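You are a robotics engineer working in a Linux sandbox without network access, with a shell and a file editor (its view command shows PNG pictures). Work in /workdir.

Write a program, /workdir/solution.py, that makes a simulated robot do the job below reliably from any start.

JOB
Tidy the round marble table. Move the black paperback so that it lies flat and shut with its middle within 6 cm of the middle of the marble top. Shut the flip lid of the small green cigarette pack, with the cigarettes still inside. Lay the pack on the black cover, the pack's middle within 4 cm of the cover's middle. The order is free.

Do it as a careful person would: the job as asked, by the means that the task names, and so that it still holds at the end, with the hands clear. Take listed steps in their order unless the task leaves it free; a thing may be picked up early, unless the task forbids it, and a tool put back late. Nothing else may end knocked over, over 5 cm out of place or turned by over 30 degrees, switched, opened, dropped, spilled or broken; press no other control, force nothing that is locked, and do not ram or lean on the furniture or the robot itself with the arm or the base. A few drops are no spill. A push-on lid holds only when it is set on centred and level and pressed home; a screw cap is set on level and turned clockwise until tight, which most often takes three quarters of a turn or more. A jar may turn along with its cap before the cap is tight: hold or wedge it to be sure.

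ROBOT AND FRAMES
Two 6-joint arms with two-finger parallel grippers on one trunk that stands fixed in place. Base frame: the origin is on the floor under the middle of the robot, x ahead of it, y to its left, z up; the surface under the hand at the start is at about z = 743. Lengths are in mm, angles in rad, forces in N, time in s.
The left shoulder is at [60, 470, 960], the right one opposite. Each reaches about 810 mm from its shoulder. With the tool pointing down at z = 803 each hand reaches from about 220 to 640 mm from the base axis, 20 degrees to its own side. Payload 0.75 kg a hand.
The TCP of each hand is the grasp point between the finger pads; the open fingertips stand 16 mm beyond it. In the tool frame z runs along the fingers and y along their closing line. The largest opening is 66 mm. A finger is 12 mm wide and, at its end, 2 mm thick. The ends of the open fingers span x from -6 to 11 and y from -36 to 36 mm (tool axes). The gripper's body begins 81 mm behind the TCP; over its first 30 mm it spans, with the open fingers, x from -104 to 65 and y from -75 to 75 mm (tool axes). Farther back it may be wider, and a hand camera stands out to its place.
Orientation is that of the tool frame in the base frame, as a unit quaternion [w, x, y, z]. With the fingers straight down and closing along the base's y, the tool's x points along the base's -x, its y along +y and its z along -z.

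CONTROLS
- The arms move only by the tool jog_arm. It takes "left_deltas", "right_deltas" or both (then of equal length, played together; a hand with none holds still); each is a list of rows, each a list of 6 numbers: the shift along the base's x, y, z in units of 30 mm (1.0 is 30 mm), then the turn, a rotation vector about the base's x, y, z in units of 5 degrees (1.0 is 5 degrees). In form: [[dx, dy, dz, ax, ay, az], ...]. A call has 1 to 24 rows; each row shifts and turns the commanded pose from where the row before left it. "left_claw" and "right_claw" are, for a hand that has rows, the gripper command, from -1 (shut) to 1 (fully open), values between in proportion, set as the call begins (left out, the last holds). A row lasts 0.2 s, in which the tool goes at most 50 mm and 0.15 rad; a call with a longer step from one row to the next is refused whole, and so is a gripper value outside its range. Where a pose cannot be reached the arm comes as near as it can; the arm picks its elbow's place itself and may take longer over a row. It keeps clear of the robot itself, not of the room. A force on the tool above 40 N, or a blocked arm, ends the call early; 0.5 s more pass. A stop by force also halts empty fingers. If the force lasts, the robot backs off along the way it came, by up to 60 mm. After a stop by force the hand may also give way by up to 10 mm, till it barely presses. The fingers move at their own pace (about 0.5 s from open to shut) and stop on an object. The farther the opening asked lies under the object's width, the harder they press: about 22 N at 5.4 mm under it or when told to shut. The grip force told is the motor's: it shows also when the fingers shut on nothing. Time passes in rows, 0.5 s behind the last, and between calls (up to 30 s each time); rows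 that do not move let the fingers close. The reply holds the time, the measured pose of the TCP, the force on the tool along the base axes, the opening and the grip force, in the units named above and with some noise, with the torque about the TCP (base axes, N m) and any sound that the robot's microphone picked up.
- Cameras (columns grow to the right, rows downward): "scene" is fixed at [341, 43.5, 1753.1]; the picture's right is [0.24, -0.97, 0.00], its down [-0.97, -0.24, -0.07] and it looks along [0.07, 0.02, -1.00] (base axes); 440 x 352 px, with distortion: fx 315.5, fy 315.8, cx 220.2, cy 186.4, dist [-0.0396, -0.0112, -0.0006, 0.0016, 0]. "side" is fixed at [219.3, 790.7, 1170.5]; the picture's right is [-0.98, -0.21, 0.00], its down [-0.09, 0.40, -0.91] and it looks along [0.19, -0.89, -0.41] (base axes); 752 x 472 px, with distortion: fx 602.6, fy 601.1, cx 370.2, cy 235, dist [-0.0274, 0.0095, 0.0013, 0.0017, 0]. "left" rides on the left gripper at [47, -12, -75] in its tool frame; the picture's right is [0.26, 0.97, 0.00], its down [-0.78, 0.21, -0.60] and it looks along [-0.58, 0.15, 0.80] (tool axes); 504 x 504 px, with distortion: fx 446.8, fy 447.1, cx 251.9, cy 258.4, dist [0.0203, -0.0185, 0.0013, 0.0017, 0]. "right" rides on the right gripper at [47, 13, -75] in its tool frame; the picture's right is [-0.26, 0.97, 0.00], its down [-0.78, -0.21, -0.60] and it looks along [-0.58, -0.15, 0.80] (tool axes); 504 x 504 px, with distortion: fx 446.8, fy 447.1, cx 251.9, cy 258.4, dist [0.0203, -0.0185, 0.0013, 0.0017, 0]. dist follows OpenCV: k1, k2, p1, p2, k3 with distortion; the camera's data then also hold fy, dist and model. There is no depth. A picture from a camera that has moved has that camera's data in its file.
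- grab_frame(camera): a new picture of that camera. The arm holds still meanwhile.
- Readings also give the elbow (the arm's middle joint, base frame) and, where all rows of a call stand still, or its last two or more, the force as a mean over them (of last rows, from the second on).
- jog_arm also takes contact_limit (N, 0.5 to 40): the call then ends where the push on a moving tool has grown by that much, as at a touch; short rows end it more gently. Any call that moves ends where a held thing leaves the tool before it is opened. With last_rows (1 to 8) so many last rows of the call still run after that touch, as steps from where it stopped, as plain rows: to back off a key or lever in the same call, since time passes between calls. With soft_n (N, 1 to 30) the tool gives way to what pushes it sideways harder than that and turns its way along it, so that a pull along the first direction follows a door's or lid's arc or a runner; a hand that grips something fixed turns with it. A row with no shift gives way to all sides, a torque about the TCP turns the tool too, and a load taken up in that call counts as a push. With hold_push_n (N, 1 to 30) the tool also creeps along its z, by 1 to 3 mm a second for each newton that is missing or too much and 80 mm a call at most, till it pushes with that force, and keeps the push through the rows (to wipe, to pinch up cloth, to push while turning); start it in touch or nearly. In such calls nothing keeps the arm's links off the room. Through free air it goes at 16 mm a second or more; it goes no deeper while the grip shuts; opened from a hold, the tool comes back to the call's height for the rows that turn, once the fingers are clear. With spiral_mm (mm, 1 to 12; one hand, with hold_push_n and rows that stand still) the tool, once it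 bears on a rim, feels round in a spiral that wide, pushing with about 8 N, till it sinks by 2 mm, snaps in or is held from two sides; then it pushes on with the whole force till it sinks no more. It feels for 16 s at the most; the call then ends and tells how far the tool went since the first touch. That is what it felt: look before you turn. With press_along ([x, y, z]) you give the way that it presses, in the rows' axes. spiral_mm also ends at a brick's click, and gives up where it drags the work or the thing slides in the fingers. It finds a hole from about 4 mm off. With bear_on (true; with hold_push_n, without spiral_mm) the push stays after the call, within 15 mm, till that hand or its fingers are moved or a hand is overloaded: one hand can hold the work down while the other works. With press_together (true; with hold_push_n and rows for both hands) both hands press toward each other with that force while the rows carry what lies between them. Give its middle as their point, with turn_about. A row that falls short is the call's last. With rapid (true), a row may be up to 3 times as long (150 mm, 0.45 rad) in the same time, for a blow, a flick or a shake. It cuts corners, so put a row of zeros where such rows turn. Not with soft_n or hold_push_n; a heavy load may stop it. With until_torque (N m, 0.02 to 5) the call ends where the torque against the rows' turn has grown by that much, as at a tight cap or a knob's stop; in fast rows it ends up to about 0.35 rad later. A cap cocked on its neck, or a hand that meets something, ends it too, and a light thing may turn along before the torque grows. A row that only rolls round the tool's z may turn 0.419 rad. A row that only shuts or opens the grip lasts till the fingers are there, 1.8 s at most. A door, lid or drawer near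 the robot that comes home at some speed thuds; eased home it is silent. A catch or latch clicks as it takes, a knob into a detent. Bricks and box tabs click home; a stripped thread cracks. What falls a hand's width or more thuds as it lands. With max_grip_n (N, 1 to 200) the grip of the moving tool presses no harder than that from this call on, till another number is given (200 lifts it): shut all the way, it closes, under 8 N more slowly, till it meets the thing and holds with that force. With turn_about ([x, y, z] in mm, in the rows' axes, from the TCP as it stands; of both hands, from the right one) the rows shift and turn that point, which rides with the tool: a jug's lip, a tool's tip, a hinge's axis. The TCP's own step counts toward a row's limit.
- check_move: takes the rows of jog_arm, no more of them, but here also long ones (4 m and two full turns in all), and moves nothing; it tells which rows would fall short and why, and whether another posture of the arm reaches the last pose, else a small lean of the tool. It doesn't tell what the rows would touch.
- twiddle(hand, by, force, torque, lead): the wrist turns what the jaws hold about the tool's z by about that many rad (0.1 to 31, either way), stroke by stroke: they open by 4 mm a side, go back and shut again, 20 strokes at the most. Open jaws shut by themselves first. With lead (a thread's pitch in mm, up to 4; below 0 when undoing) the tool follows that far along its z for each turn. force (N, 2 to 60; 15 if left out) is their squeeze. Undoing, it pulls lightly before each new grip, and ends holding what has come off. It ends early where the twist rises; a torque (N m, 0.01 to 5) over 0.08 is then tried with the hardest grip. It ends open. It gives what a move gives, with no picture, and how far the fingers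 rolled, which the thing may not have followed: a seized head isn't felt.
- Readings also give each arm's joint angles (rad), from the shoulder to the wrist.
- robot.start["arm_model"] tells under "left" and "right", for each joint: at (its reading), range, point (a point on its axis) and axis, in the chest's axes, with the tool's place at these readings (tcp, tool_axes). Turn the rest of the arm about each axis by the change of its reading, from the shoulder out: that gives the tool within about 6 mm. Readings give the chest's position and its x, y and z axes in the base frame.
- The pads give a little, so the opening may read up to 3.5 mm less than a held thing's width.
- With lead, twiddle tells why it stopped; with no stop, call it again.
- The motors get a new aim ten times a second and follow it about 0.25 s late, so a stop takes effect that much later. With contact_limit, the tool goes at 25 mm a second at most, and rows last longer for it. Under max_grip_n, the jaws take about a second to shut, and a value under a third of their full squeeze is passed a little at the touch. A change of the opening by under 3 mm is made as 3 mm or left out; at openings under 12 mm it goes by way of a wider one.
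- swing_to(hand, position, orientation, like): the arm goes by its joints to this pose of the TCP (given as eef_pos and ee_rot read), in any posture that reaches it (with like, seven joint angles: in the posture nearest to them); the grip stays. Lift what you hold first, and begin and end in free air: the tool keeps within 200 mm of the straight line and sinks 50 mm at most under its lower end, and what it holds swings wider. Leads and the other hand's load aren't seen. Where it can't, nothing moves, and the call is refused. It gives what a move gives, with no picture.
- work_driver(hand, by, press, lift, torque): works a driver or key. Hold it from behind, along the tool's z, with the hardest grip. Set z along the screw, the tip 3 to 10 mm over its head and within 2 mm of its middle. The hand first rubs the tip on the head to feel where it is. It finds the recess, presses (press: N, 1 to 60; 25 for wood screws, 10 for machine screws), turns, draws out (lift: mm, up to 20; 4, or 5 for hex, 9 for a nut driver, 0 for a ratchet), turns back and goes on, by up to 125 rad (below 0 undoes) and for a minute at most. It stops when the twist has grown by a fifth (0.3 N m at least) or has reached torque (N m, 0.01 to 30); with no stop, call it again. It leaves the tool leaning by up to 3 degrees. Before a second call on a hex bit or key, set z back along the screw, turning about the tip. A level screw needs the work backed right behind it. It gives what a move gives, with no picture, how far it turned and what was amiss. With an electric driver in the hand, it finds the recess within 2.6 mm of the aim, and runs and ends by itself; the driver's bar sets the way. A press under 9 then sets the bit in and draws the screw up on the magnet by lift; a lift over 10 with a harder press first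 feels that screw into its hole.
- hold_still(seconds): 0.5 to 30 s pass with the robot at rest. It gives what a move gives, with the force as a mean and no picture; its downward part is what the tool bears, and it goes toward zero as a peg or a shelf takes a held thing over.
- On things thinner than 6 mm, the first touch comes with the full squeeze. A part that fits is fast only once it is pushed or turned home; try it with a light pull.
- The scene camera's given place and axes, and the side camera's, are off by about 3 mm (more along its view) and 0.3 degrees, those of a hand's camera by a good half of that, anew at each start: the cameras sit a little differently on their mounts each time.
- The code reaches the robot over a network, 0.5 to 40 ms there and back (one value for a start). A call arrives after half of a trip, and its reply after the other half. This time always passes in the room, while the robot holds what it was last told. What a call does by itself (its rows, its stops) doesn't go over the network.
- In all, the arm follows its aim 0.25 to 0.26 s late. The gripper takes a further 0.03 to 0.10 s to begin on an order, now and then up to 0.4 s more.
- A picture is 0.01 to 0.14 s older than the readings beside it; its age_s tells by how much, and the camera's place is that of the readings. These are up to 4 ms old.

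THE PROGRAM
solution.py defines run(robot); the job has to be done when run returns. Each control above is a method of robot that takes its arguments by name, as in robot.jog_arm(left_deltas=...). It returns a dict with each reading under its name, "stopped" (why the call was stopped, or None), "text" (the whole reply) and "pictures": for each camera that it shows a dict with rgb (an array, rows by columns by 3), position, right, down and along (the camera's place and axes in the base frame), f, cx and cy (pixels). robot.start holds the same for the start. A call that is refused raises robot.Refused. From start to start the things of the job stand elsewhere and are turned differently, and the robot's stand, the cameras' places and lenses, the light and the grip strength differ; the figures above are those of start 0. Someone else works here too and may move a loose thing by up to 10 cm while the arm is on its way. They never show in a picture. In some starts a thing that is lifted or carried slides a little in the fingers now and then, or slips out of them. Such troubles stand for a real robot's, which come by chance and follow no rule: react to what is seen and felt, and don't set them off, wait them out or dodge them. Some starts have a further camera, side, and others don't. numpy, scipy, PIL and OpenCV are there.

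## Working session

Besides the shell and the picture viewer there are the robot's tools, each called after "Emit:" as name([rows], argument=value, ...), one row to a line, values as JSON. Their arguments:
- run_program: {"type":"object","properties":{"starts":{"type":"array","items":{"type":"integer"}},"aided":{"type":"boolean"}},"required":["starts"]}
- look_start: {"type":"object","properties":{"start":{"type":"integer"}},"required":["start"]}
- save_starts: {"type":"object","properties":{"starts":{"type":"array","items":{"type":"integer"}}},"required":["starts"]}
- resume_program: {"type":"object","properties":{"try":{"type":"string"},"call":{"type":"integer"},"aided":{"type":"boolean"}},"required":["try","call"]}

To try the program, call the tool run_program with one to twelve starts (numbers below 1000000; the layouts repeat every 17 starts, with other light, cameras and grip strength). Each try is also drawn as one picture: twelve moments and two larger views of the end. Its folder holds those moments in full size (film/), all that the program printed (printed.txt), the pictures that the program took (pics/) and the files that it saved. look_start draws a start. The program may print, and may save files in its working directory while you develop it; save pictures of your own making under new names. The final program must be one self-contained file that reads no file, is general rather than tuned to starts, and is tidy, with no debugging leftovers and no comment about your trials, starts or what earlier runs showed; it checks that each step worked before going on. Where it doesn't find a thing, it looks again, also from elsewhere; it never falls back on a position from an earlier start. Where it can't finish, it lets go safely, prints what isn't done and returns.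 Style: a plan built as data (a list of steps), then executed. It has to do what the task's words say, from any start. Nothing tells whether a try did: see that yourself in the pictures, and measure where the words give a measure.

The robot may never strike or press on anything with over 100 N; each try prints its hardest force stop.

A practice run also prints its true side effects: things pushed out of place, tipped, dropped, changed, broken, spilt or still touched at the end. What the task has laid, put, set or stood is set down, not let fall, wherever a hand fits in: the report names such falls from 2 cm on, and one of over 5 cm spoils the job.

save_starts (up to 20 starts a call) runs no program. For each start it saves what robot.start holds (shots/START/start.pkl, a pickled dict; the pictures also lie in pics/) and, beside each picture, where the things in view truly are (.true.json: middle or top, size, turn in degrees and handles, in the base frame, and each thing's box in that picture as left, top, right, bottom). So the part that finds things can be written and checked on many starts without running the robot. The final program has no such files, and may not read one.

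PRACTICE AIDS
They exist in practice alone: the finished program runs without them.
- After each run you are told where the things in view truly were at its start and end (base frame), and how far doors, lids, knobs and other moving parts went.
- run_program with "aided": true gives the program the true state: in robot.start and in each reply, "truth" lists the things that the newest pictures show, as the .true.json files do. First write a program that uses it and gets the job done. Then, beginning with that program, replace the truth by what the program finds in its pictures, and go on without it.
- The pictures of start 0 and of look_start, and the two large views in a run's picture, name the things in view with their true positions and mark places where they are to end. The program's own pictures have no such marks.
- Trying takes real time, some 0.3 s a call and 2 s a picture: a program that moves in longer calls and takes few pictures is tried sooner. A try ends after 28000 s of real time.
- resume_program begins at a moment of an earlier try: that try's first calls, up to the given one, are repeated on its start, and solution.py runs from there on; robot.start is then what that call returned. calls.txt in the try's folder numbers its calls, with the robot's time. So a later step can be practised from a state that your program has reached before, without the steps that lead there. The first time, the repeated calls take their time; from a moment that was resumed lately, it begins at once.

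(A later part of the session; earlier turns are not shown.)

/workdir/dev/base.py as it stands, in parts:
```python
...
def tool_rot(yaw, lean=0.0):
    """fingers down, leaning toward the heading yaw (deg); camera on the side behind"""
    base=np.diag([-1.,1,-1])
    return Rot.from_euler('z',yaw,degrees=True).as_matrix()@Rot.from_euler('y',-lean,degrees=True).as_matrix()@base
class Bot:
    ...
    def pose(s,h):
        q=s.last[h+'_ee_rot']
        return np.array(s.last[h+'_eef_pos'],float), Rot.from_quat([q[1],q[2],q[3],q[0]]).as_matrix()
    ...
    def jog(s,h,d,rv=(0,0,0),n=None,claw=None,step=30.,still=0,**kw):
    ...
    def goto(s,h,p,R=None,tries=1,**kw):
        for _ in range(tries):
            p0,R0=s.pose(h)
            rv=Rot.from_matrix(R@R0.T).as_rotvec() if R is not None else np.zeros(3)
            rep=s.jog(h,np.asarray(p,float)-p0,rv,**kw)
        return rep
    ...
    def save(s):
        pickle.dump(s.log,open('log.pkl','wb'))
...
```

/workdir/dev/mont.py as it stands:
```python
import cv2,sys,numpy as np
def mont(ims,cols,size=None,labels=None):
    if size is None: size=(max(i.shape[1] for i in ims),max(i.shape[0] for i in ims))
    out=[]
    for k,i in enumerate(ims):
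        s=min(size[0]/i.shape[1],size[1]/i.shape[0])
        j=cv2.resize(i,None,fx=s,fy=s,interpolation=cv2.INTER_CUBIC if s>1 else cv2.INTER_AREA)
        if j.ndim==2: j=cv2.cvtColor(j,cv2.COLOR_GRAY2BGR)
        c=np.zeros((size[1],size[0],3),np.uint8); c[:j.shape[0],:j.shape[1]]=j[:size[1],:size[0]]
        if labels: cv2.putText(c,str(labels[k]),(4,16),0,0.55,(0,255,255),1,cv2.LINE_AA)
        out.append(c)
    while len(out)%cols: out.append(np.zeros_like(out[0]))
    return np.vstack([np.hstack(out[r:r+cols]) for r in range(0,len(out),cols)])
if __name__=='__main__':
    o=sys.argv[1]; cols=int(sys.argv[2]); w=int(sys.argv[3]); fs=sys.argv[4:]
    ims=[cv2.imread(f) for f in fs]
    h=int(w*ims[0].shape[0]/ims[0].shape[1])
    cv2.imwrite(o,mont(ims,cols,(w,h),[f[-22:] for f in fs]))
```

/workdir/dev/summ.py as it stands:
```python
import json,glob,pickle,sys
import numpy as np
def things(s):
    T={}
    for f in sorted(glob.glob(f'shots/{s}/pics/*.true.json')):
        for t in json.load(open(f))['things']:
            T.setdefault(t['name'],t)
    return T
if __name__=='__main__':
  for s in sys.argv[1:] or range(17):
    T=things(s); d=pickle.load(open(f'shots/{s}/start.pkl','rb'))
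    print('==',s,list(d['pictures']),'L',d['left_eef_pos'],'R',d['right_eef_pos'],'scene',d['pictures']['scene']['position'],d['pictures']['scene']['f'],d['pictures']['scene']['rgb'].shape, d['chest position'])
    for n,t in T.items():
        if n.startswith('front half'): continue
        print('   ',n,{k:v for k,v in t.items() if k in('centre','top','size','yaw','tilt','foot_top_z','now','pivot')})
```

View /workdir/view/a.png

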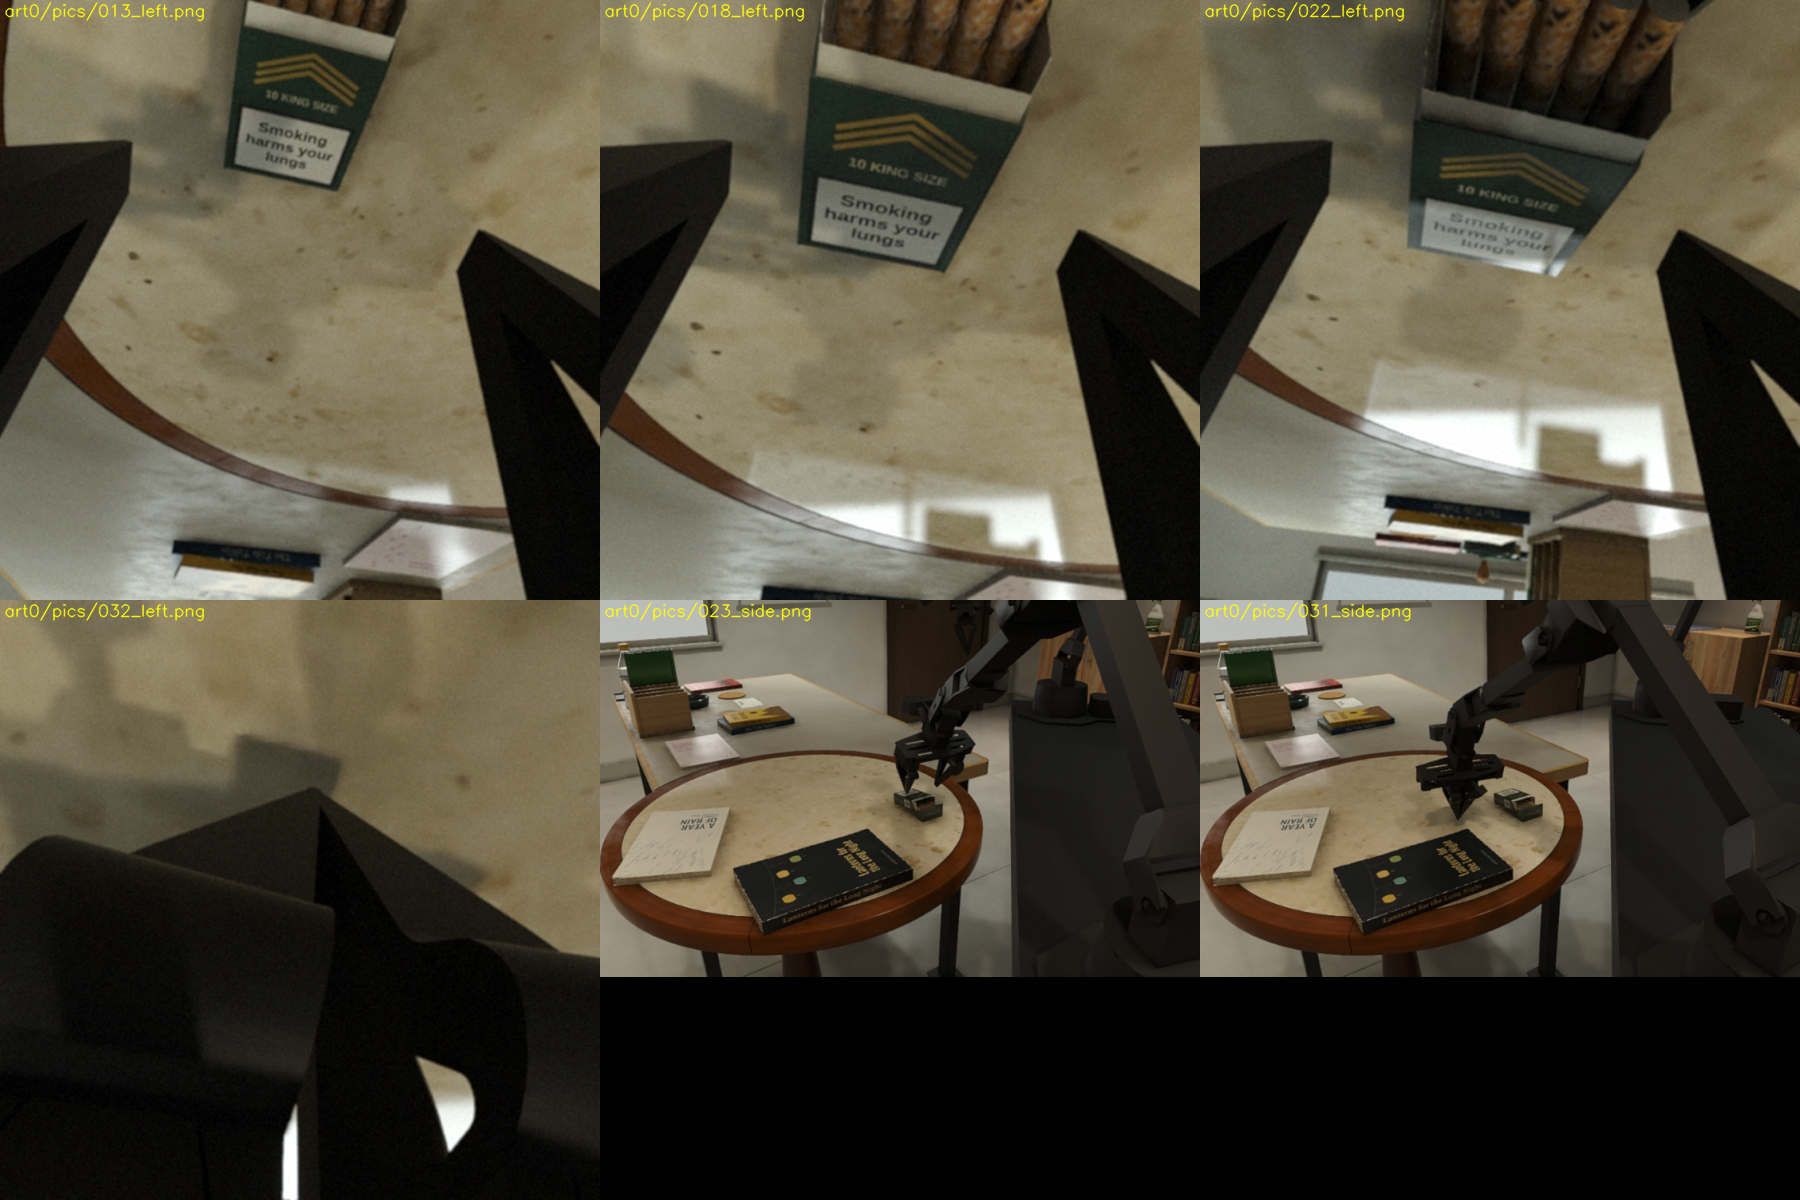

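```bash
cd /workdir; cat > dev/rect.py <<'E'
import cv2,json,sys,numpy as np
sys.path.insert(0,'dev')
from mont import mont
from scipy.optimize import least_squares
from scipy.ndimage import map_coordinates
def load(f):
    im=cv2.imread(f+'.png'); j=json.load(open(f+'.json'))
    K=np.array([[j['f'],0,j['cx']],[0,j['fy'],j['cy']],[0,0,1]]); D=np.array(j['dist'],float)
    return cv2.undistort(im,K,D),K,j
def label(im):
    g=cv2.GaussianBlur(im[...,2],(0,0),1)
    best=None
    for t in range(40,200,8):
        cs,_=cv2.findContours((g>t).astype(np.uint8),cv2.RETR_LIST,cv2.CHAIN_APPROX_NONE)
        for c in cs:
            a=cv2.contourArea(c)
            if not 1500<a<20000: continue
            q=cv2.approxPolyDP(c,0.03*cv2.arcLength(c,True),True)
            if len(q)==4 and abs(cv2.contourArea(q)/a-1)<.06:
                if best is None or a>best[0]: best=(a,q[:,0].astype(float))
    return best[1]
def refine(g,q,r=3):
    L=[]
    for i in range(4):
        a,b=q[i],q[(i+1)%4]; d=(b-a)/np.linalg.norm(b-a); n=np.array([-d[1],d[0]])
        if (q.mean(0)-a)@n<0: n=-n
        P=a+np.linspace(.12,.88,30)[:,None]*(b-a); s=np.arange(-r,r+.01,.25)
        X=P[:,None]+s[None,:,None]*n
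        v=np.gradient(map_coordinates(g,[X[...,1],X[...,0]],order=3),axis=1)
        w=np.maximum(v,0)**3; o=(w*s).sum(1)/w.sum(1)
        l=cv2.fitLine((P+o[:,None]*n).astype(np.float32),cv2.DIST_HUBER,0,.01,.01)[:,0]
        L.append(np.cross([l[2],l[3],1],[l[2]+l[0],l[3]+l[1],1]))
    c=np.array([np.cross(L[i-1],L[i]) for i in range(4)]); return c[:,:2]/c[:,2:]
outs=[]
for f in ['runs/002_start0/pics/013_left','runs/002_start0/pics/018_left']+[f'shots/{s}/pics/000_right' for s in (5,6,10,12,14,16)]:
    im,K,j=load(f); q=label(im); g=im[...,2].astype(float)
    for _ in range(2): q=refine(g,q)
    c=q.mean(0); q=q[np.argsort(np.arctan2(*(q-c).T[::-1]))]
    k=np.argmin(q@[.7,1] if 'left' in f else q@[.3,1]); q=np.roll(q,-k,0)
    def res(x):
        P=np.array([[-1,-x[6],0],[1,-x[6],0],[1,x[6],0],[-1,x[6],0]])*20.
        return (cv2.projectPoints(P,x[:3],x[3:6],K,None)[0][:,0]-q).ravel()
    P=np.array([[-1,-.7,0],[1,-.7,0],[1,.7,0],[-1,.7,0]])*20.
    ok,rv,tv=cv2.solvePnP(P,q,K,None,flags=cv2.SOLVEPNP_IPPE)
    r=least_squares(res,np.r_[rv[:,0],tv[:,0],.7])
    print(f,'aspect',r.x[6].round(4),'res',np.abs(r.fun).max().round(2),'dist',np.linalg.norm(r.x[3:6]).round(1))
    dst=np.array([[-1,-.72],[1,-.72],[1,.72],[-1,.72]])*160+[230,600]
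    H=cv2.getPerspectiveTransform(q.astype(np.float32),dst.astype(np.float32))
    o=cv2.warpPerspective(im,H,(460,800),flags=cv2.INTER_CUBIC); o=(255*(o/255.)**.7).astype(np.uint8)
    outs.append(o)
cv2.imwrite('view/a.png',mont(outs,4))
np.save('dev/rect.npy',np.array(outs))
E
python3 dev/rect.py
```

```text
runs/002_start0/pics/013_left aspect 0.7459 res 9.39 dist 121.3
runs/002_start0/pics/018_left aspect 0.4843 res 4.0 dist 97.6
shots/5/pics/000_right aspect 0.7505 res 0.03 dist 282.1
shots/6/pics/000_right aspect 1.469 res 20.01 dist 134.8/workdir/dev/rect.py:30: RuntimeWarning: invalid value encountered in divide
  w=np.maximum(v,0)**3; o=(w*s).sum(1)/w.sum(1)
/workdir/dev/rect.py:33: RuntimeWarning: invalid value encountered in divide
  c=np.array([np.cross(L[i-1],L[i]) for i in range(4)]); return c[:,:2]/c[:,2:]
Traceback (most recent call last):
  File "/workdir/dev/rect.py", line 45, in <module>
    r=least_squares(res,np.r_[rv[:,0],tv[:,0],.7])
ValueError: Initial guess is outside of provided bounds
```

View /workdir/view/a.png

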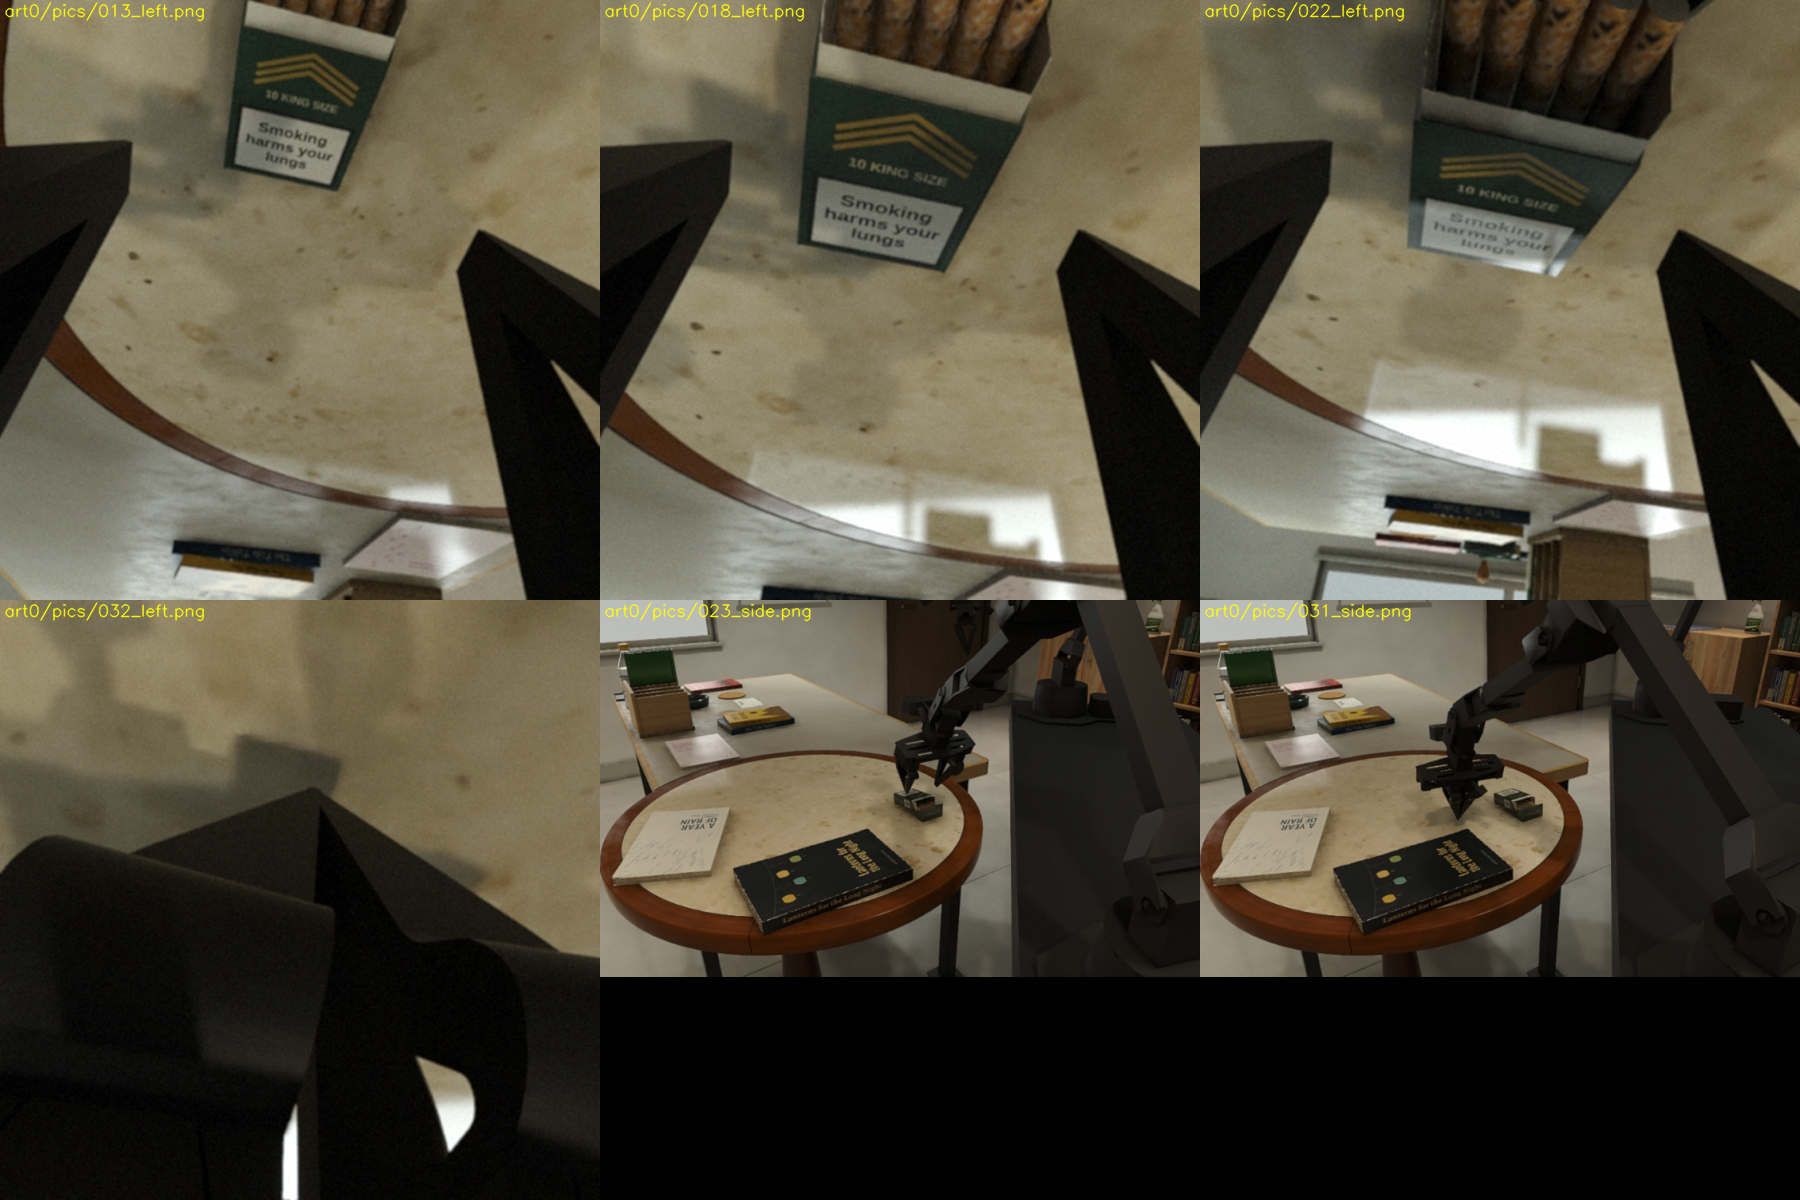

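```bash
cd /workdir; python3 - <<'E'
s=open('dev/rect.py').read()
s=s.replace("a=cv2.contourArea(c)\n","a=-cv2.contourArea(c,True)\n").replace("if not 1500<a<20000: continue","if not 1000<a<12000: continue")
s=s.replace("if best is None or a>best[0]: best=(a,q[:,0].astype(float))","""m=np.zeros(g.shape,np.uint8); cv2.fillPoly(m,[q],1); ring=cv2.dilate(m,np.ones((7,7)))-m
                sc=np.median(g[m>0])/(np.median(g[ring>0])+5.)
                if best is None or sc>best[0]: best=(sc,q[:,0].astype(float))""")
open('dev/rect.py','w').write(s)
E
python3 dev/rect.py
```

```text
runs/002_start0/pics/013_left aspect 0.7252 res 0.09 dist 214.3
runs/002_start0/pics/018_left aspect 0.7347 res 0.03 dist 157.9
shots/5/pics/000_right aspect 0.7505 res 0.03 dist 282.1
shots/6/pics/000_right aspect 0.7167 res 0.0 dist 339.5
shots/10/pics/000_right aspect 0.7095 res 0.01 dist 306.6
shots/12/pics/000_right aspect 0.7176 res 0.01 dist 360.0
shots/14/pics/000_right aspect 0.7232 res 0.01 dist 357.0
shots/16/pics/000_right aspect 0.7189 res 0.0 dist 319.4
```

View /workdir/view/a.png

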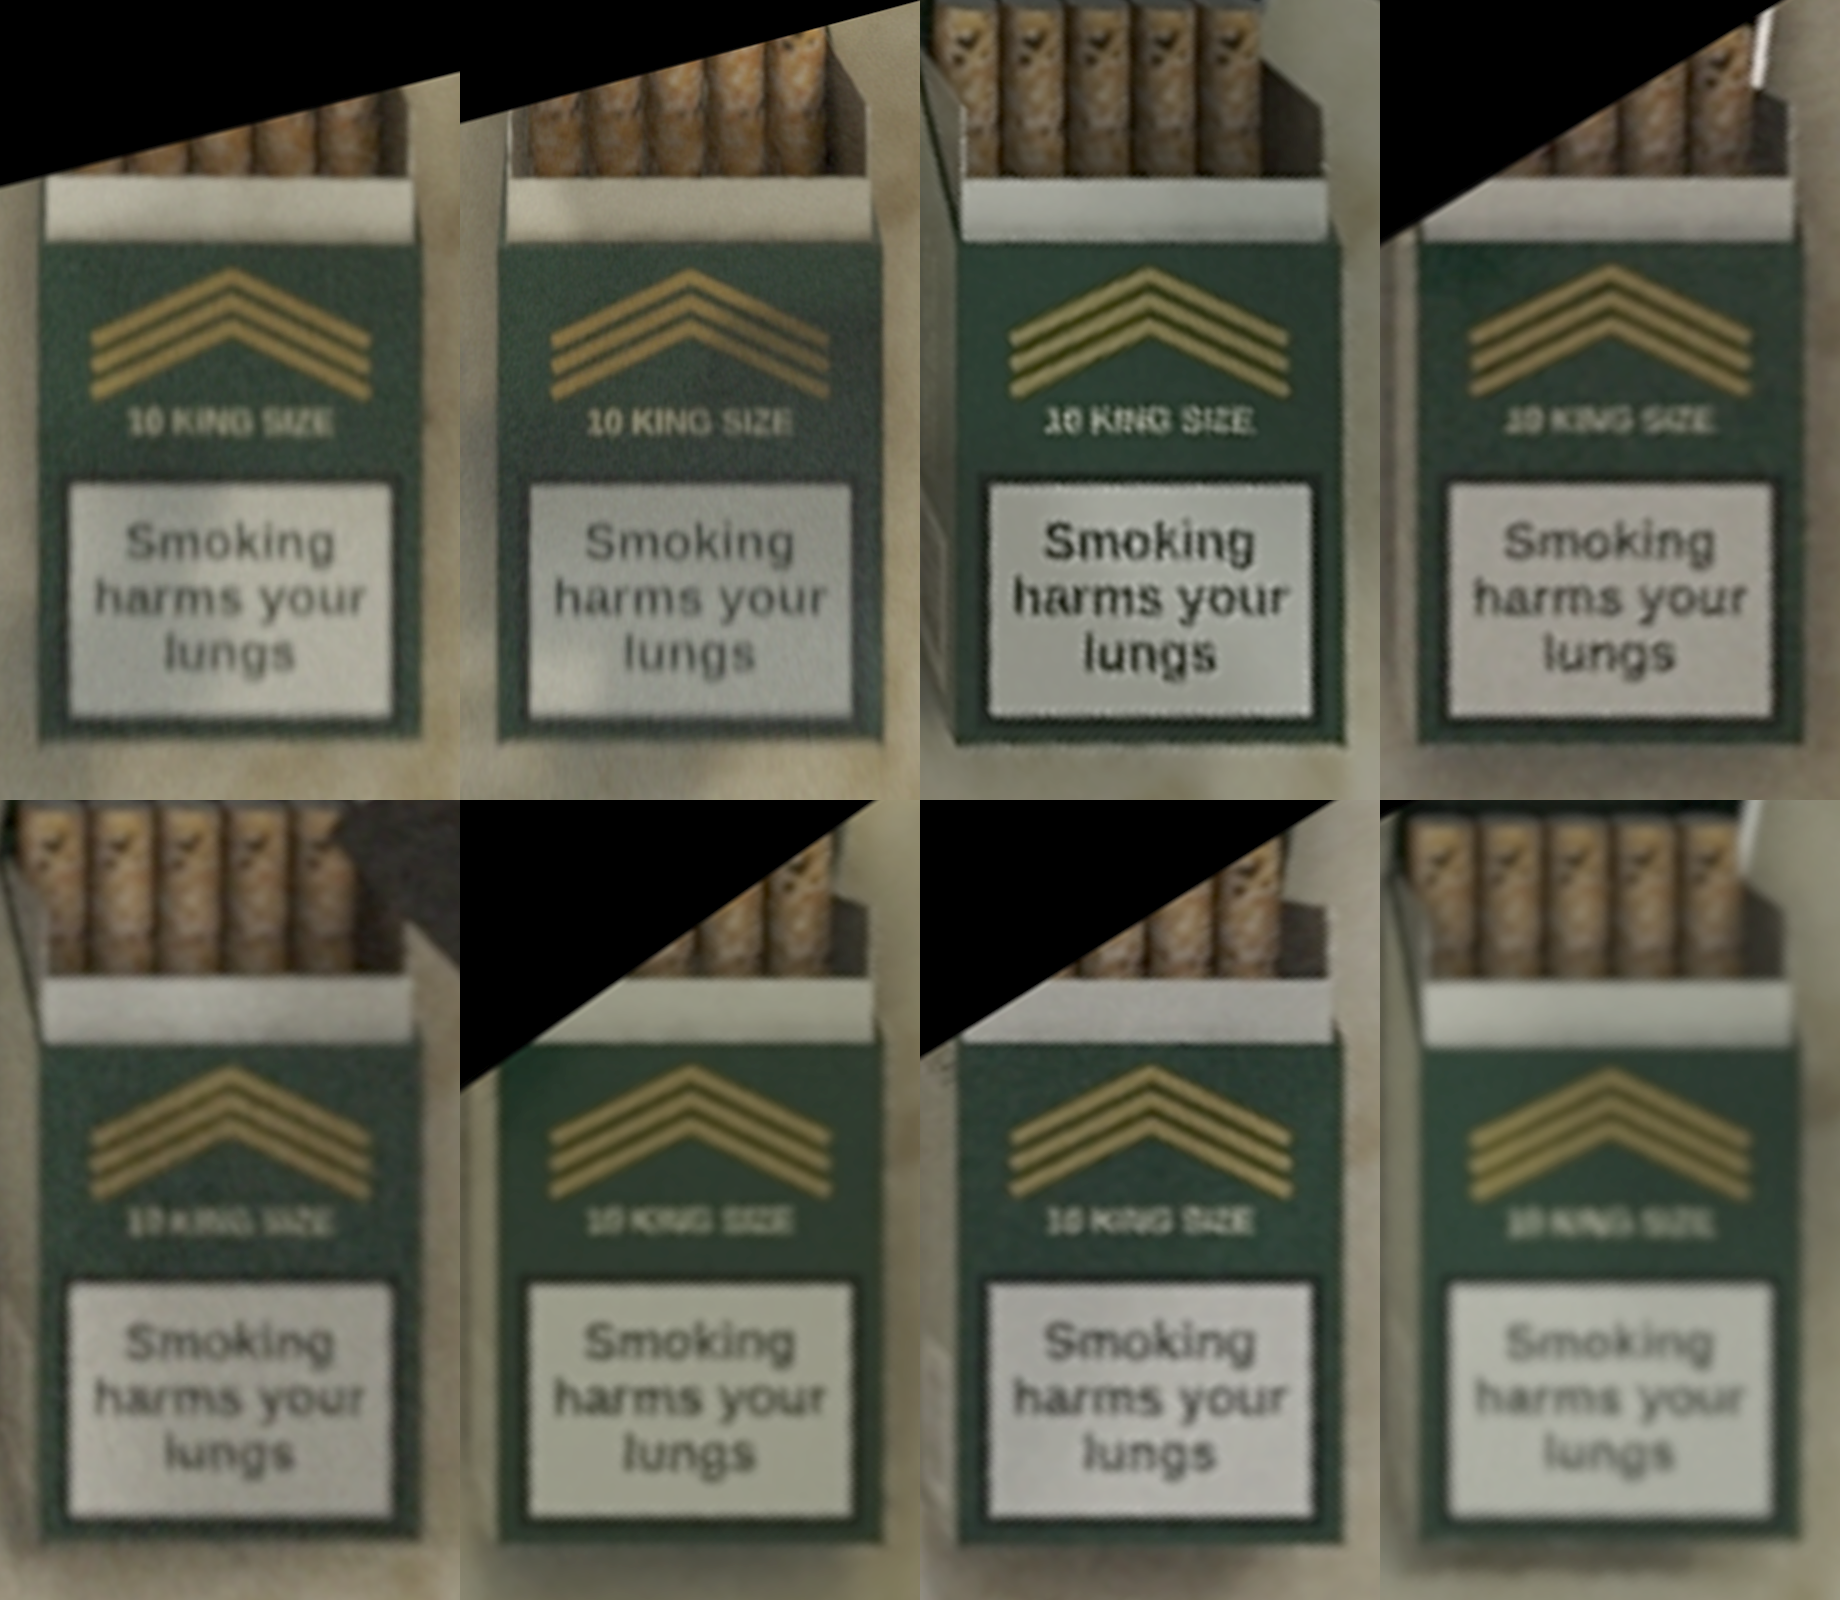

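```bash
cd /workdir; cat > dev/vis.py <<'E'
from scipy.optimize import least_squares

PACK_W, PACK_T, PACK_FACE, PACK_HINGE, PACK_LEN = 46.0, 21.0, 60.0, 76.0, 88.0

class View:
    def __init__(self, pic):
        self.rgb = np.asarray(pic["rgb"], np.float32)
        self.pos = np.asarray(pic["position"], float)
        u, _, vt = np.linalg.svd(np.array([pic["right"], pic["down"], pic["along"]], float))
        self.rot = u @ vt
        self.f = np.array([pic["f"], pic.get("fy", pic["f"])], float)
        self.c = np.array([pic["cx"], pic["cy"]], float)
        self.dist = np.resize(np.r_[np.asarray(pic.get("dist", []), float), np.zeros(5)], 5)
        self.grey = self.rgb @ np.float32([0.45, 0.4, 0.15])

    def project(self, pts):
        q = (pts - self.pos) @ self.rot.T
        z = np.maximum(q[..., 2], 1.0)
        x, y = q[..., 0] / z, q[..., 1] / z
        k1, k2, p1, p2, k3 = self.dist
        r2 = np.minimum(x * x + y * y, 1.5)
        k = 1 + r2 * (k1 + r2 * (k2 + r2 * k3))
        xd = x * k + 2 * p1 * x * y + p2 * (r2 + 2 * x * x)
        yd = y * k + 2 * p2 * x * y + p1 * (r2 + 2 * y * y)
        uv = np.stack([xd, yd], -1) * self.f + self.c
        uv[(r2 >= 1.5) | (q[..., 2] <= 1.0)] = -1e4
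        return uv

    def sample(self, pts, img=None):
        img = self.rgb if img is None else img
        uv = self.project(pts).astype(np.float32)
        h, w = img.shape[:2]
        seen = (uv[..., 0] >= 0) & (uv[..., 0] <= w - 1) & (uv[..., 1] >= 0) & (uv[..., 1] <= h - 1)
        return cv2.remap(img, uv[..., 0], uv[..., 1], cv2.INTER_LINEAR, borderMode=cv2.BORDER_REPLICATE), seen

    def mm_per_px(self, p):
        return np.linalg.norm(p - self.pos) / self.f[0]

def blur(img, s):
    return cv2.GaussianBlur(img, (0, 0), s)

def pack_print(x, y):
    """Brightness of the pack's front at x (from its foot) and y (from its middle line)."""
    ay = np.abs(y)
    v = np.full(x.shape, 0.28, np.float32)
    v[(ay < 20.5) & (x > 1.9) & (x < 32.3)] = 0.2
    v[(ay < 19.15) & (x > 3.3) & (x < 30.9)] = 1.0
    for x0, x1, half in ((22.3, 25.3, 12.4), (15.6, 18.6, 16.2), (8.8, 11.8, 7.8)):
        v[(x > x0) & (x < x1) & (ay < half)] = 0.7
    v[(x > 36.9) & (x < 39.9) & (ay < 12.3)] = 0.45
    for apex in (56.3, 53.1, 49.9):
        v[(np.abs(x - apex + 0.482 * ay) < 0.9) & (ay < 16.6)] = 0.68
    return v

def grid(x0, x1, y0, y1, step):
    return np.meshgrid(np.arange(x0 + step / 2, x1, step), np.arange(y0 + step / 2, y1, step))

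def drawn(paint, x, y, step):
    offs = (np.arange(4) - 1.5) * step / 4
    return np.mean([paint(x + a, y + b) for a in offs for b in offs], 0).astype(np.float32)

def contrast(img, weight, fine, wide):
    """Local contrast, evened out so that shadows and glare matter little."""
    def mean(a, s):
        return blur(a * weight, s) / (blur(weight, s) + 1e-4)
    d = mean(img, fine) - mean(img, wide)
    power = mean(d * d, wide)
    return weight * d / np.sqrt(power + 0.1 * np.average(power, weights=weight + 1e-9) + 1e-9)

def fit_face(view, R, p, tilt_sd=0.15):
    """Fit the pack's printed front to a picture, from the pose (R, p) on. Gives R, p and the match."""
    mid = np.array([30.0, 0, 0])
    R0 = R
    c = p + R @ mid
    px = view.mm_per_px(c)
    for step, fine in ((1.5, 2.5), (1.0, 1.3), (0.6, 0.7)):
        x, y = grid(0.6, PACK_FACE - 1.2, -22.2, 22.2, step)
        pts = np.stack([x - mid[0], y, 0 * x], -1)
        src = blur(view.grey, max(0.4 * step / px, 0.3))
        weight = view.sample(c + pts @ R.T, src)[1].astype(np.float32)
        if weight.mean() < 0.6:
            return R, p, 0.0
        want = contrast(drawn(pack_print, x, y, step), weight, np.hypot(fine, 0.8 * px) / step, 7 / step)
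        def seen(v):
            Rv = Rot.from_rotvec(v[3:] / 30).as_matrix() @ R
            img = view.sample(c + v[:3] + pts @ Rv.T, src)[0]
            return contrast(img, weight, fine / step, 7 / step).ravel().astype(float)
        for _ in range(10):
            now = seen(np.zeros(6))
            J = np.stack([(seen(e) - seen(-e)) / (2 * 0.5 * step) for e in 0.5 * step * np.eye(6)], 1)
            err = want.ravel() - now
            w = step ** 2 / (1 + (err / 0.7) ** 2)
            H, g = J.T @ (J * w[:, None]), J.T @ (w * err)
            k = 3.0 / (30 * tilt_sd) ** 2
            H[3:5, 3:5] += k * np.eye(2)
            g[3:5] -= k * 30 * Rot.from_matrix(R @ R0.T).as_rotvec()[:2]
            v = np.linalg.solve(H + 0.02 * np.eye(6), g)
            v *= min(1.0, 6.0 / (np.abs(v).max() + 1e-9))
            c, R = c + v[:3], Rot.from_rotvec(v[3:] / 30).as_matrix() @ R
            if np.abs(v).max() < 0.05:
                break
    now = seen(np.zeros(6))
    match = now @ want.ravel() / (np.linalg.norm(now) * np.linalg.norm(want) + 1e-9)
    return R, c - R @ mid, float(match)

def flat_pose(yaw, pitch=0.0):
    return Rot.from_euler("ZY", [yaw, -pitch]).as_matrix()

def pack_candidates(view, centre, radius, z, n=4):
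    step = 2.0
    x, y = grid(centre[0] - radius, centre[0] + radius, centre[1] - radius, centre[1] + radius, step)
    px = view.mm_per_px(np.r_[centre[:2], z])
    top, seen = view.sample(np.stack([x, y, 0 * x + z], -1), blur(view.grey, max(0.4 * step / px, 0.3)))
    top = np.log(blur(top, 0.7) + 12)
    tx, ty = grid(-39, 39, -39, 39, step)
    best, best_yaw = np.full(top.shape, -1, np.float32), np.zeros(top.shape)
    padded = cv2.copyMakeBorder(top, 19, 19, 19, 19, cv2.BORDER_REPLICATE)
    for yaw in np.radians(np.arange(0, 360, 7.5)):
        fx, fy = 30 + tx * np.cos(yaw) + ty * np.sin(yaw), -tx * np.sin(yaw) + ty * np.cos(yaw)
        mask = ((fx > 0) & (fx < 59) & (np.abs(fy) < 22.5)).astype(np.float32)
        pattern = np.log(blur(drawn(pack_print, fx, fy, step), np.hypot(0.8, 0.6 * px / step)))
        pattern = (pattern - np.average(pattern, weights=mask)) * mask
        cnt = mask.sum()
        s1 = cv2.matchTemplate(padded, mask, cv2.TM_CCORR)
        s2 = cv2.matchTemplate(padded * padded, mask, cv2.TM_CCORR)
        sd = np.sqrt(np.maximum(s2 - s1 * s1 / cnt, 0) + cnt * 0.08 ** 2)
        score = cv2.matchTemplate(padded, pattern.astype(np.float32), cv2.TM_CCORR) / (sd * np.linalg.norm(pattern))
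        better = score > best
        best[better], best_yaw[better] = score[better], yaw
    best[~seen] = -1
    out = []
    for _ in range(n):
        i = np.unravel_index(np.argmax(best), best.shape)
        R = flat_pose(best_yaw[i])
        out.append((R, np.array([x[i], y[i], z]) - 30 * R[:, 0], float(best[i])))
        best[np.hypot(x - x[i], y - y[i]) < 14] = -1
    return out
E
cat > dev/t_pack.py <<'E'
exec(open('dev/base.py').read()); exec(open('dev/vis.py').read())
import sys,time; sys.path.insert(0,'dev')
from summ import things
def test(tag,pic,t):
    v=View(pic); c=np.array(t['centre']); t0=time.time()
    C=pack_candidates(v,c+[20,10,0],150,768.)
    res=[(fit_face(v,R,p),s) for R,p,s in C[:3]]
    res.sort(key=lambda r:-r[0][2])
    (R,p,m),s=res[0]
    cc=p+R@[38,0,-10.5]; e=Rot.from_matrix(R).as_euler('ZYX',degrees=True)
    print(tag,'cand',np.round([c[2] for c in C],2).tolist(),'match',[round(r[0][2],2) for r in res],'err',cc-c,'ypr',e,'%.2fs'%(time.time()-t0))
L=pickle.load(open('runs/002_start0/log.pkl','rb'))
for l in L:
    test(l['cam'],l['pic'],l['truth']['cigarette pack'])
for s in range(17):
    d=pickle.load(open(f'shots/{s}/start.pkl','rb'))
    for cam in ['scene']+(['right'] if s in (0,5,6,10,11,12,14,16) else []):
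        test(f'{s}{cam}',d['pictures'][cam],things(s)['cigarette pack'])
E
python3 dev/t_pack.py
```

```text
left cand [0.8, 0.76, 0.74, 0.74] match [0.97, 0.46, 0.0] err [-0.1 -0.8  1. ] ypr [136.3  -8.9   1.1] 1.16s
left cand [0.77, 0.76, 0.75, 0.74] match [0.96, 0.0, 0.0] err [ 0.8 -0.3  0.4] ypr [136.3  -8.7   1.2] 0.48s
left cand [0.8, 0.74, 0.74, 0.74] match [0.81, 0.57, 0.0] err [ 1.5 -0.2  0.4] ypr [135.7  -8.6   1.5] 1.21s
side cand [0.78, 0.78, 0.77, 0.77] match [0.65, 0.61, 0.5] err [-104.8   92.3    6.4] ypr [-172.7    9.2    8.9] 1.92s
scene cand [0.84, 0.83, 0.82, 0.82] match [0.7, 0.65, 0.52] err [-66.2  85.1  31.5] ypr [-136.3    4.7   -4.8] 1.71s
side cand [0.79, 0.79, 0.79, 0.79] match [0.68, 0.58, 0.54] err [  61.7 -144.4   -7.5] ypr [ 9.7 -3.6 20.4] 1.92s
left cand [0.8, 0.8, 0.76, 0.75] match [0.68, 0.65, 0.6] err [115.3  35.    5.7] ypr [-131.9    4.8   -4.2] 1.55s
side cand [0.79, 0.79, 0.79, 0.78] match [0.58, 0.55, 0.52] err [  -3.3 -154.1  -15.5] ypr [-140.2   -3.6   -5.2] 1.86s
0scene cand [0.93, 0.82, 0.82, 0.81] match [0.92, 0.69, 0.61] err [-1.  -0.2  4.4] ypr [134.8 -10.1   0.6] 1.70s
0right cand [0.94, 0.77, 0.77, 0.76] match [0.98, 0.58, 0.56] err [12.6  9.3  2.1] ypr [133.1  -7.4  -2.3] 1.49s
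1scene cand [0.92, 0.81, 0.8, 0.79] match [0.91, 0.66, 0.64] err [-5.9 -9.7 -2.9] ypr [135.4  -5.1   2.1] 1.36s
2scene cand [0.9, 0.8, 0.79, 0.79] match [0.92, 0.65, 0.59] err [-2.4 -6.9 -7.8] ypr [134.3  -8.9   0.6] 1.45s
3scene cand [0.92, 0.82, 0.82, 0.82] match [0.9, 0.68, 0.59] err [ 3.1 -4.4  2. ] ypr [135.   -9.6   1.4] 1.81s
4scene cand [0.9, 0.81, 0.8, 0.8] match [0.91, 0.69, 0.66] err [ -3.5  -4.4 -18.6] ypr [135.   -7.3   0.7] 1.35s
5scene cand [0.94, 0.82, 0.82, 0.81] match [0.92, 0.7, 0.64] err [ 2.8 -2.8 -0.9] ypr [135.6  -0.8   1. ] 1.45s
5right cand [0.85, 0.76, 0.76, 0.76] match [0.97, 0.59, 0.59] err [  3.6 -13.3   2.5] ypr [131.5  -8.2   0.9] 1.39s
6scene cand [0.88, 0.8, 0.8, 0.79] match [0.92, 0.69, 0.57] err [-2.   0.7  5.2] ypr [134.4  -9.9   0.6] 1.60s
6right cand [0.95, 0.76, 0.76, 0.76] match [0.98, 0.63, 0.6] err [11.5 -2.1  2.8] ypr [134.5  -5.4  -0.9] 1.42s
7scene cand [0.9, 0.83, 0.81, 0.8] match [0.93, 0.68, 0.57] err [ -1.4  -1.6 -14.4] ypr [135.8  -9.3  -2.8] 1.48s
8scene cand [0.92, 0.81, 0.8, 0.79] match [0.91, 0.62, 0.54] err [-4.9  0.6 -4.5] ypr [134.4  -9.3   1.4] 1.45s
9scene cand [0.92, 0.85, 0.85, 0.85] match [0.92, 0.77, 0.71] err [-2.4 -3.4 -7.8] ypr [134.6  -8.    3.4] 1.44s
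10scene cand [0.87, 0.8, 0.8, 0.8] match [0.92, 0.62, 0.6] err [9.2 3.9 3.7] ypr [135.   -9.    0.7] 1.68s
10right cand [0.89, 0.78, 0.76, 0.76] match [0.98, 0.59, 0.54] err [4.  7.1 3.7] ypr [135.8  -7.9  -1.9] 1.37s
11scene cand [0.94, 0.81, 0.79, 0.78] match [0.91, 0.71, 0.58] err [ 1.8 -4.  -8.2] ypr [135.9   0.4   2.7] 1.69s
11right cand [0.82, 0.77, 0.77, 0.75] match [0.75, 0.64, 0.64] err [  4.6 -11.  -14. ] ypr [137.   -4.   -0.3] 1.47s
12scene cand [0.94, 0.86, 0.83, 0.81] match [0.9, 0.77, 0.67] err [-10.5  -1.1  -7.8] ypr [135.9  -0.2   2.5] 1.65s
12right cand [0.94, 0.77, 0.76, 0.76] match [0.98, 0.62, 0.0] err [11.6  6.2  4.4] ypr [131.2  -6.7  -1.9] 0.76s
13scene cand [0.85, 0.83, 0.82, 0.81] match [0.94, 0.73, 0.72] err [-2.1  0.4  8.8] ypr [135.2  -5.7   0.4] 1.58s
14scene cand [0.92, 0.82, 0.8, 0.8] match [0.93, 0.7, 0.65] err [-0.5 -1.5 10.3] ypr [135.5  -5.3   0.4] 1.54s
14right cand [0.95, 0.75, 0.75, 0.75] match [0.98, 0.54, 0.0] err [ 9.3 -8.4 -0.2] ypr [133.6  -6.4   0.1] 0.87s
15scene cand [0.95, 0.81, 0.8, 0.8] match [0.93, 0.74, 0.62] err [ 0.1 -4.6 -0.8] ypr [135.5  -5.8   2.3] 1.74s
16scene cand [0.94, 0.81, 0.8, 0.8] match [0.9, 0.65, 0.63] err [-0.1 -7.7 -3. ] ypr [135.4  -5.8   0. ] 1.63s
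16right cand [0.91, 0.75, 0.75, 0.75] match [0.98, 0.57, 0.0] err [ -1.1 -13.8  -0.8] ypr [136.1  -7.6   2.1] 0.76s
```

```bash
cd /workdir; cat > dev/e2.py <<'E'
def run(robot):
    b=Bot(robot); rng=np.random.default_rng(1); out=[]
    for h,sg in (('left',1),('right',-1)):
        def step(d,rv,**kw):
            r=b.jog(h,d,rv,**kw)
            out.append(dict(h=h,d=np.array(d,float),rv=np.array(rv,float),kw=kw,rep={k:v for k,v in r.items() if k not in('pictures','text','truth')}))
        def to(p,R,**kw):
            p0,R0=b.pose(h); step(np.array(p)-p0,Rot.from_matrix(R@R0.T).as_rotvec(),**kw)
        if h=='left':
            b.goto('right',[300,-420,1000])
        step([0,0,0],[0,0,0])
        for p,R in (([400,sg*220,860],tool_rot(-sg*40,0)),([370,sg*-20,850],tool_rot(-sg*45,20)),([530,sg*30,850],tool_rot(-sg*45,30))):
            to(p,R); to(p,R)
            for ax in ([0,0,1],[.7,-sg*.7,0],[.7,sg*.7,0]):
                for s in (1,1,1,-1,-1,-1,-1,-1,-1,1,1,1):
                    step(np.array(ax)*s*9,[0,0,0])
            for i in range(6):
                rv=rng.normal(size=3)*.08
                step([0,0,0],rv); step([0,0,0],-rv)
        to([300,sg*420,1000],tool_rot(0,0))
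    pickle.dump(dict(out=out,start={k:v for k,v in robot.start.items() if k!='pictures'}),open('id.pkl','wb'))
E
cat dev/base.py dev/e2.py > solution.py
```

```text
(no output)
```

Emit:
run_program(starts=[0,1], aided=true)

```text
start 0: the program ran to its end; ended at 247 s after 305 calls; force stops 0; side effects: none; picture: runs/003_start0/film.png
truly, at the start (base frame, mm): black paperback book middle [451.0, 223.0, 748.0], turned -46.0 degrees; round marble top top [572.0, 13.0, 743.0], turned 45.0 degrees; cigarette pack lid middle [322.0, -11.0, 752.0], turned to 98.9 degrees (shut 0.0, open 150.0); cigarette pack middle [359.0, -48.0, 759.0], turned 45.0 degrees; cigarette middle [344.0, -57.0, 755.0], turned 45.0 degrees; cover of the black paperback book middle [451.0, 223.0, 763.0], turned to -0.0 degrees (shut 0.0, open 180.0); cigarette middle [350.0, -51.0, 755.0], turned 45.0 degrees; cigarette middle [356.0, -45.0, 755.0], turned 45.0 degrees; front half of the black paperback book middle [451.0, 223.0, 758.0], turned to -0.0 degrees (shut 0.0, open 180.0); cigarette middle [362.0, -39.0, 755.0], turned 45.0 degrees; cigarette middle [368.0, -33.0, 755.0], turned 45.0 degrees; cover of the white paperback book middle [729.0, 175.0, 754.0], turned to -0.0 degrees (shut 0.0, open 180.0); front half of the white paperback book middle [729.0, 175.0, 751.0], turned to -0.0 degrees (shut 0.0, open 180.0); white paperback book middle [729.0, 175.0, 746.0], turned 22.0 degrees
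truly, at the end (base frame, mm): black paperback book middle [451.0, 223.0, 748.0], turned -46.0 degrees; round marble top top [572.0, 13.0, 743.0], turned 45.0 degrees; cigarette pack lid middle [322.0, -11.0, 752.0], turned to 98.9 degrees (shut 0.0, open 150.0); cigarette pack middle [359.0, -48.0, 759.0], turned 45.0 degrees; cover of the black paperback book middle [451.0, 223.0, 763.0], turned to -0.0 degrees (shut 0.0, open 180.0); front half of the black paperback book middle [451.0, 223.0, 758.0], turned to -0.0 degrees (shut 0.0, open 180.0); cigarette middle [344.0, -57.0, 755.0], turned 45.0 degrees; cigarette middle [350.0, -51.0, 755.0], turned 45.0 degrees
truly, parts that move: cigarette pack lid turns from 0 (shut) to 150 (open) degrees: 98.9 at the start, 98.9 to 98.9 on the way, 98.9 at the end; cover of the black paperback book turns from 0 (shut) to 180 (open) degrees: -0 at the start, -0 to -0 on the way, -0 at the end; front half of the black paperback book turns from 0 (shut) to 180 (open) degrees: -0 at the start, -0 to -0 on the way, -0 at the end; cover of the white paperback book turns from 0 (shut) to 180 (open) degrees: -0 at the start, -0 to -0 on the way, -0 at the end; front half of the white paperback book turns from 0 (shut) to 180 (open) degrees: -0 at the start, -0 to -0 on the way, -0 at the end

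start 1: the program ran to its end; ended at 248 s after 305 calls; force stops 0; side effects: none; picture: runs/003_start1/film.png
truly, at the start (base frame, mm): black paperback book middle [451.0, 223.0, 748.0], turned -46.0 degrees; round marble top top [572.0, 13.0, 743.0], turned 45.0 degrees; cigarette pack lid middle [322.0, -11.0, 752.0], turned to 98.9 degrees (shut 0.0, open 150.0); cigarette pack middle [359.0, -48.0, 759.0], turned 45.0 degrees; cover of the black paperback book middle [451.0, 223.0, 763.0], turned to -0.0 degrees (shut 0.0, open 180.0); front half of the black paperback book middle [451.0, 223.0, 758.0], turned to -0.0 degrees (shut 0.0, open 180.0); cigarette middle [344.0, -57.0, 755.0], turned 45.0 degrees; cigarette middle [350.0, -51.0, 755.0], turned 45.0 degrees; cigarette middle [356.0, -45.0, 755.0], turned 45.0 degrees; cigarette middle [362.0, -39.0, 755.0], turned 45.0 degrees; cigarette middle [368.0, -33.0, 755.0], turned 45.0 degrees; cover of the white paperback book middle [729.0, 175.0, 754.0], turned to -0.0 degrees (shut 0.0, open 180.0); front half of the white paperback book middle [729.0, 175.0, 751.0], turned to -0.0 degrees (shut 0.0, open 180.0); white paperback book middle [729.0, 175.0, 746.0], turned 22.0 degrees
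truly, at the end (base frame, mm): black paperback book middle [451.0, 223.0, 748.0], turned -46.0 degrees; round marble top top [572.0, 13.0, 743.0], turned 45.0 degrees; cigarette pack lid middle [322.0, -11.0, 752.0], turned to 98.9 degrees (shut 0.0, open 150.0); cigarette pack middle [359.0, -48.0, 759.0], turned 45.0 degrees; cover of the black paperback book middle [451.0, 223.0, 763.0], turned to -0.0 degrees (shut 0.0, open 180.0); front half of the black paperback book middle [451.0, 223.0, 758.0], turned to -0.0 degrees (shut 0.0, open 180.0); cigarette middle [344.0, -57.0, 755.0], turned 45.0 degrees; cigarette middle [350.0, -51.0, 755.0], turned 45.0 degrees
truly, parts that move: cigarette pack lid turns from 0 (shut) to 150 (open) degrees: 98.9 at the start, 98.9 to 98.9 on the way, 98.9 at the end; cover of the black paperback book turns from 0 (shut) to 180 (open) degrees: -0 at the start, -0 to -0 on the way, -0 at the end; front half of the black paperback book turns from 0 (shut) to 180 (open) degrees: -0 at the start, -0 to -0 on the way, -0 at the end; cover of the white paperback book turns from 0 (shut) to 180 (open) degrees: -0 at the start, -0 to -0 on the way, -0 at the end; front half of the white paperback book turns from 0 (shut) to 180 (open) degrees: -0 at the start, -0 to -0 on the way, -0 at the end
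```

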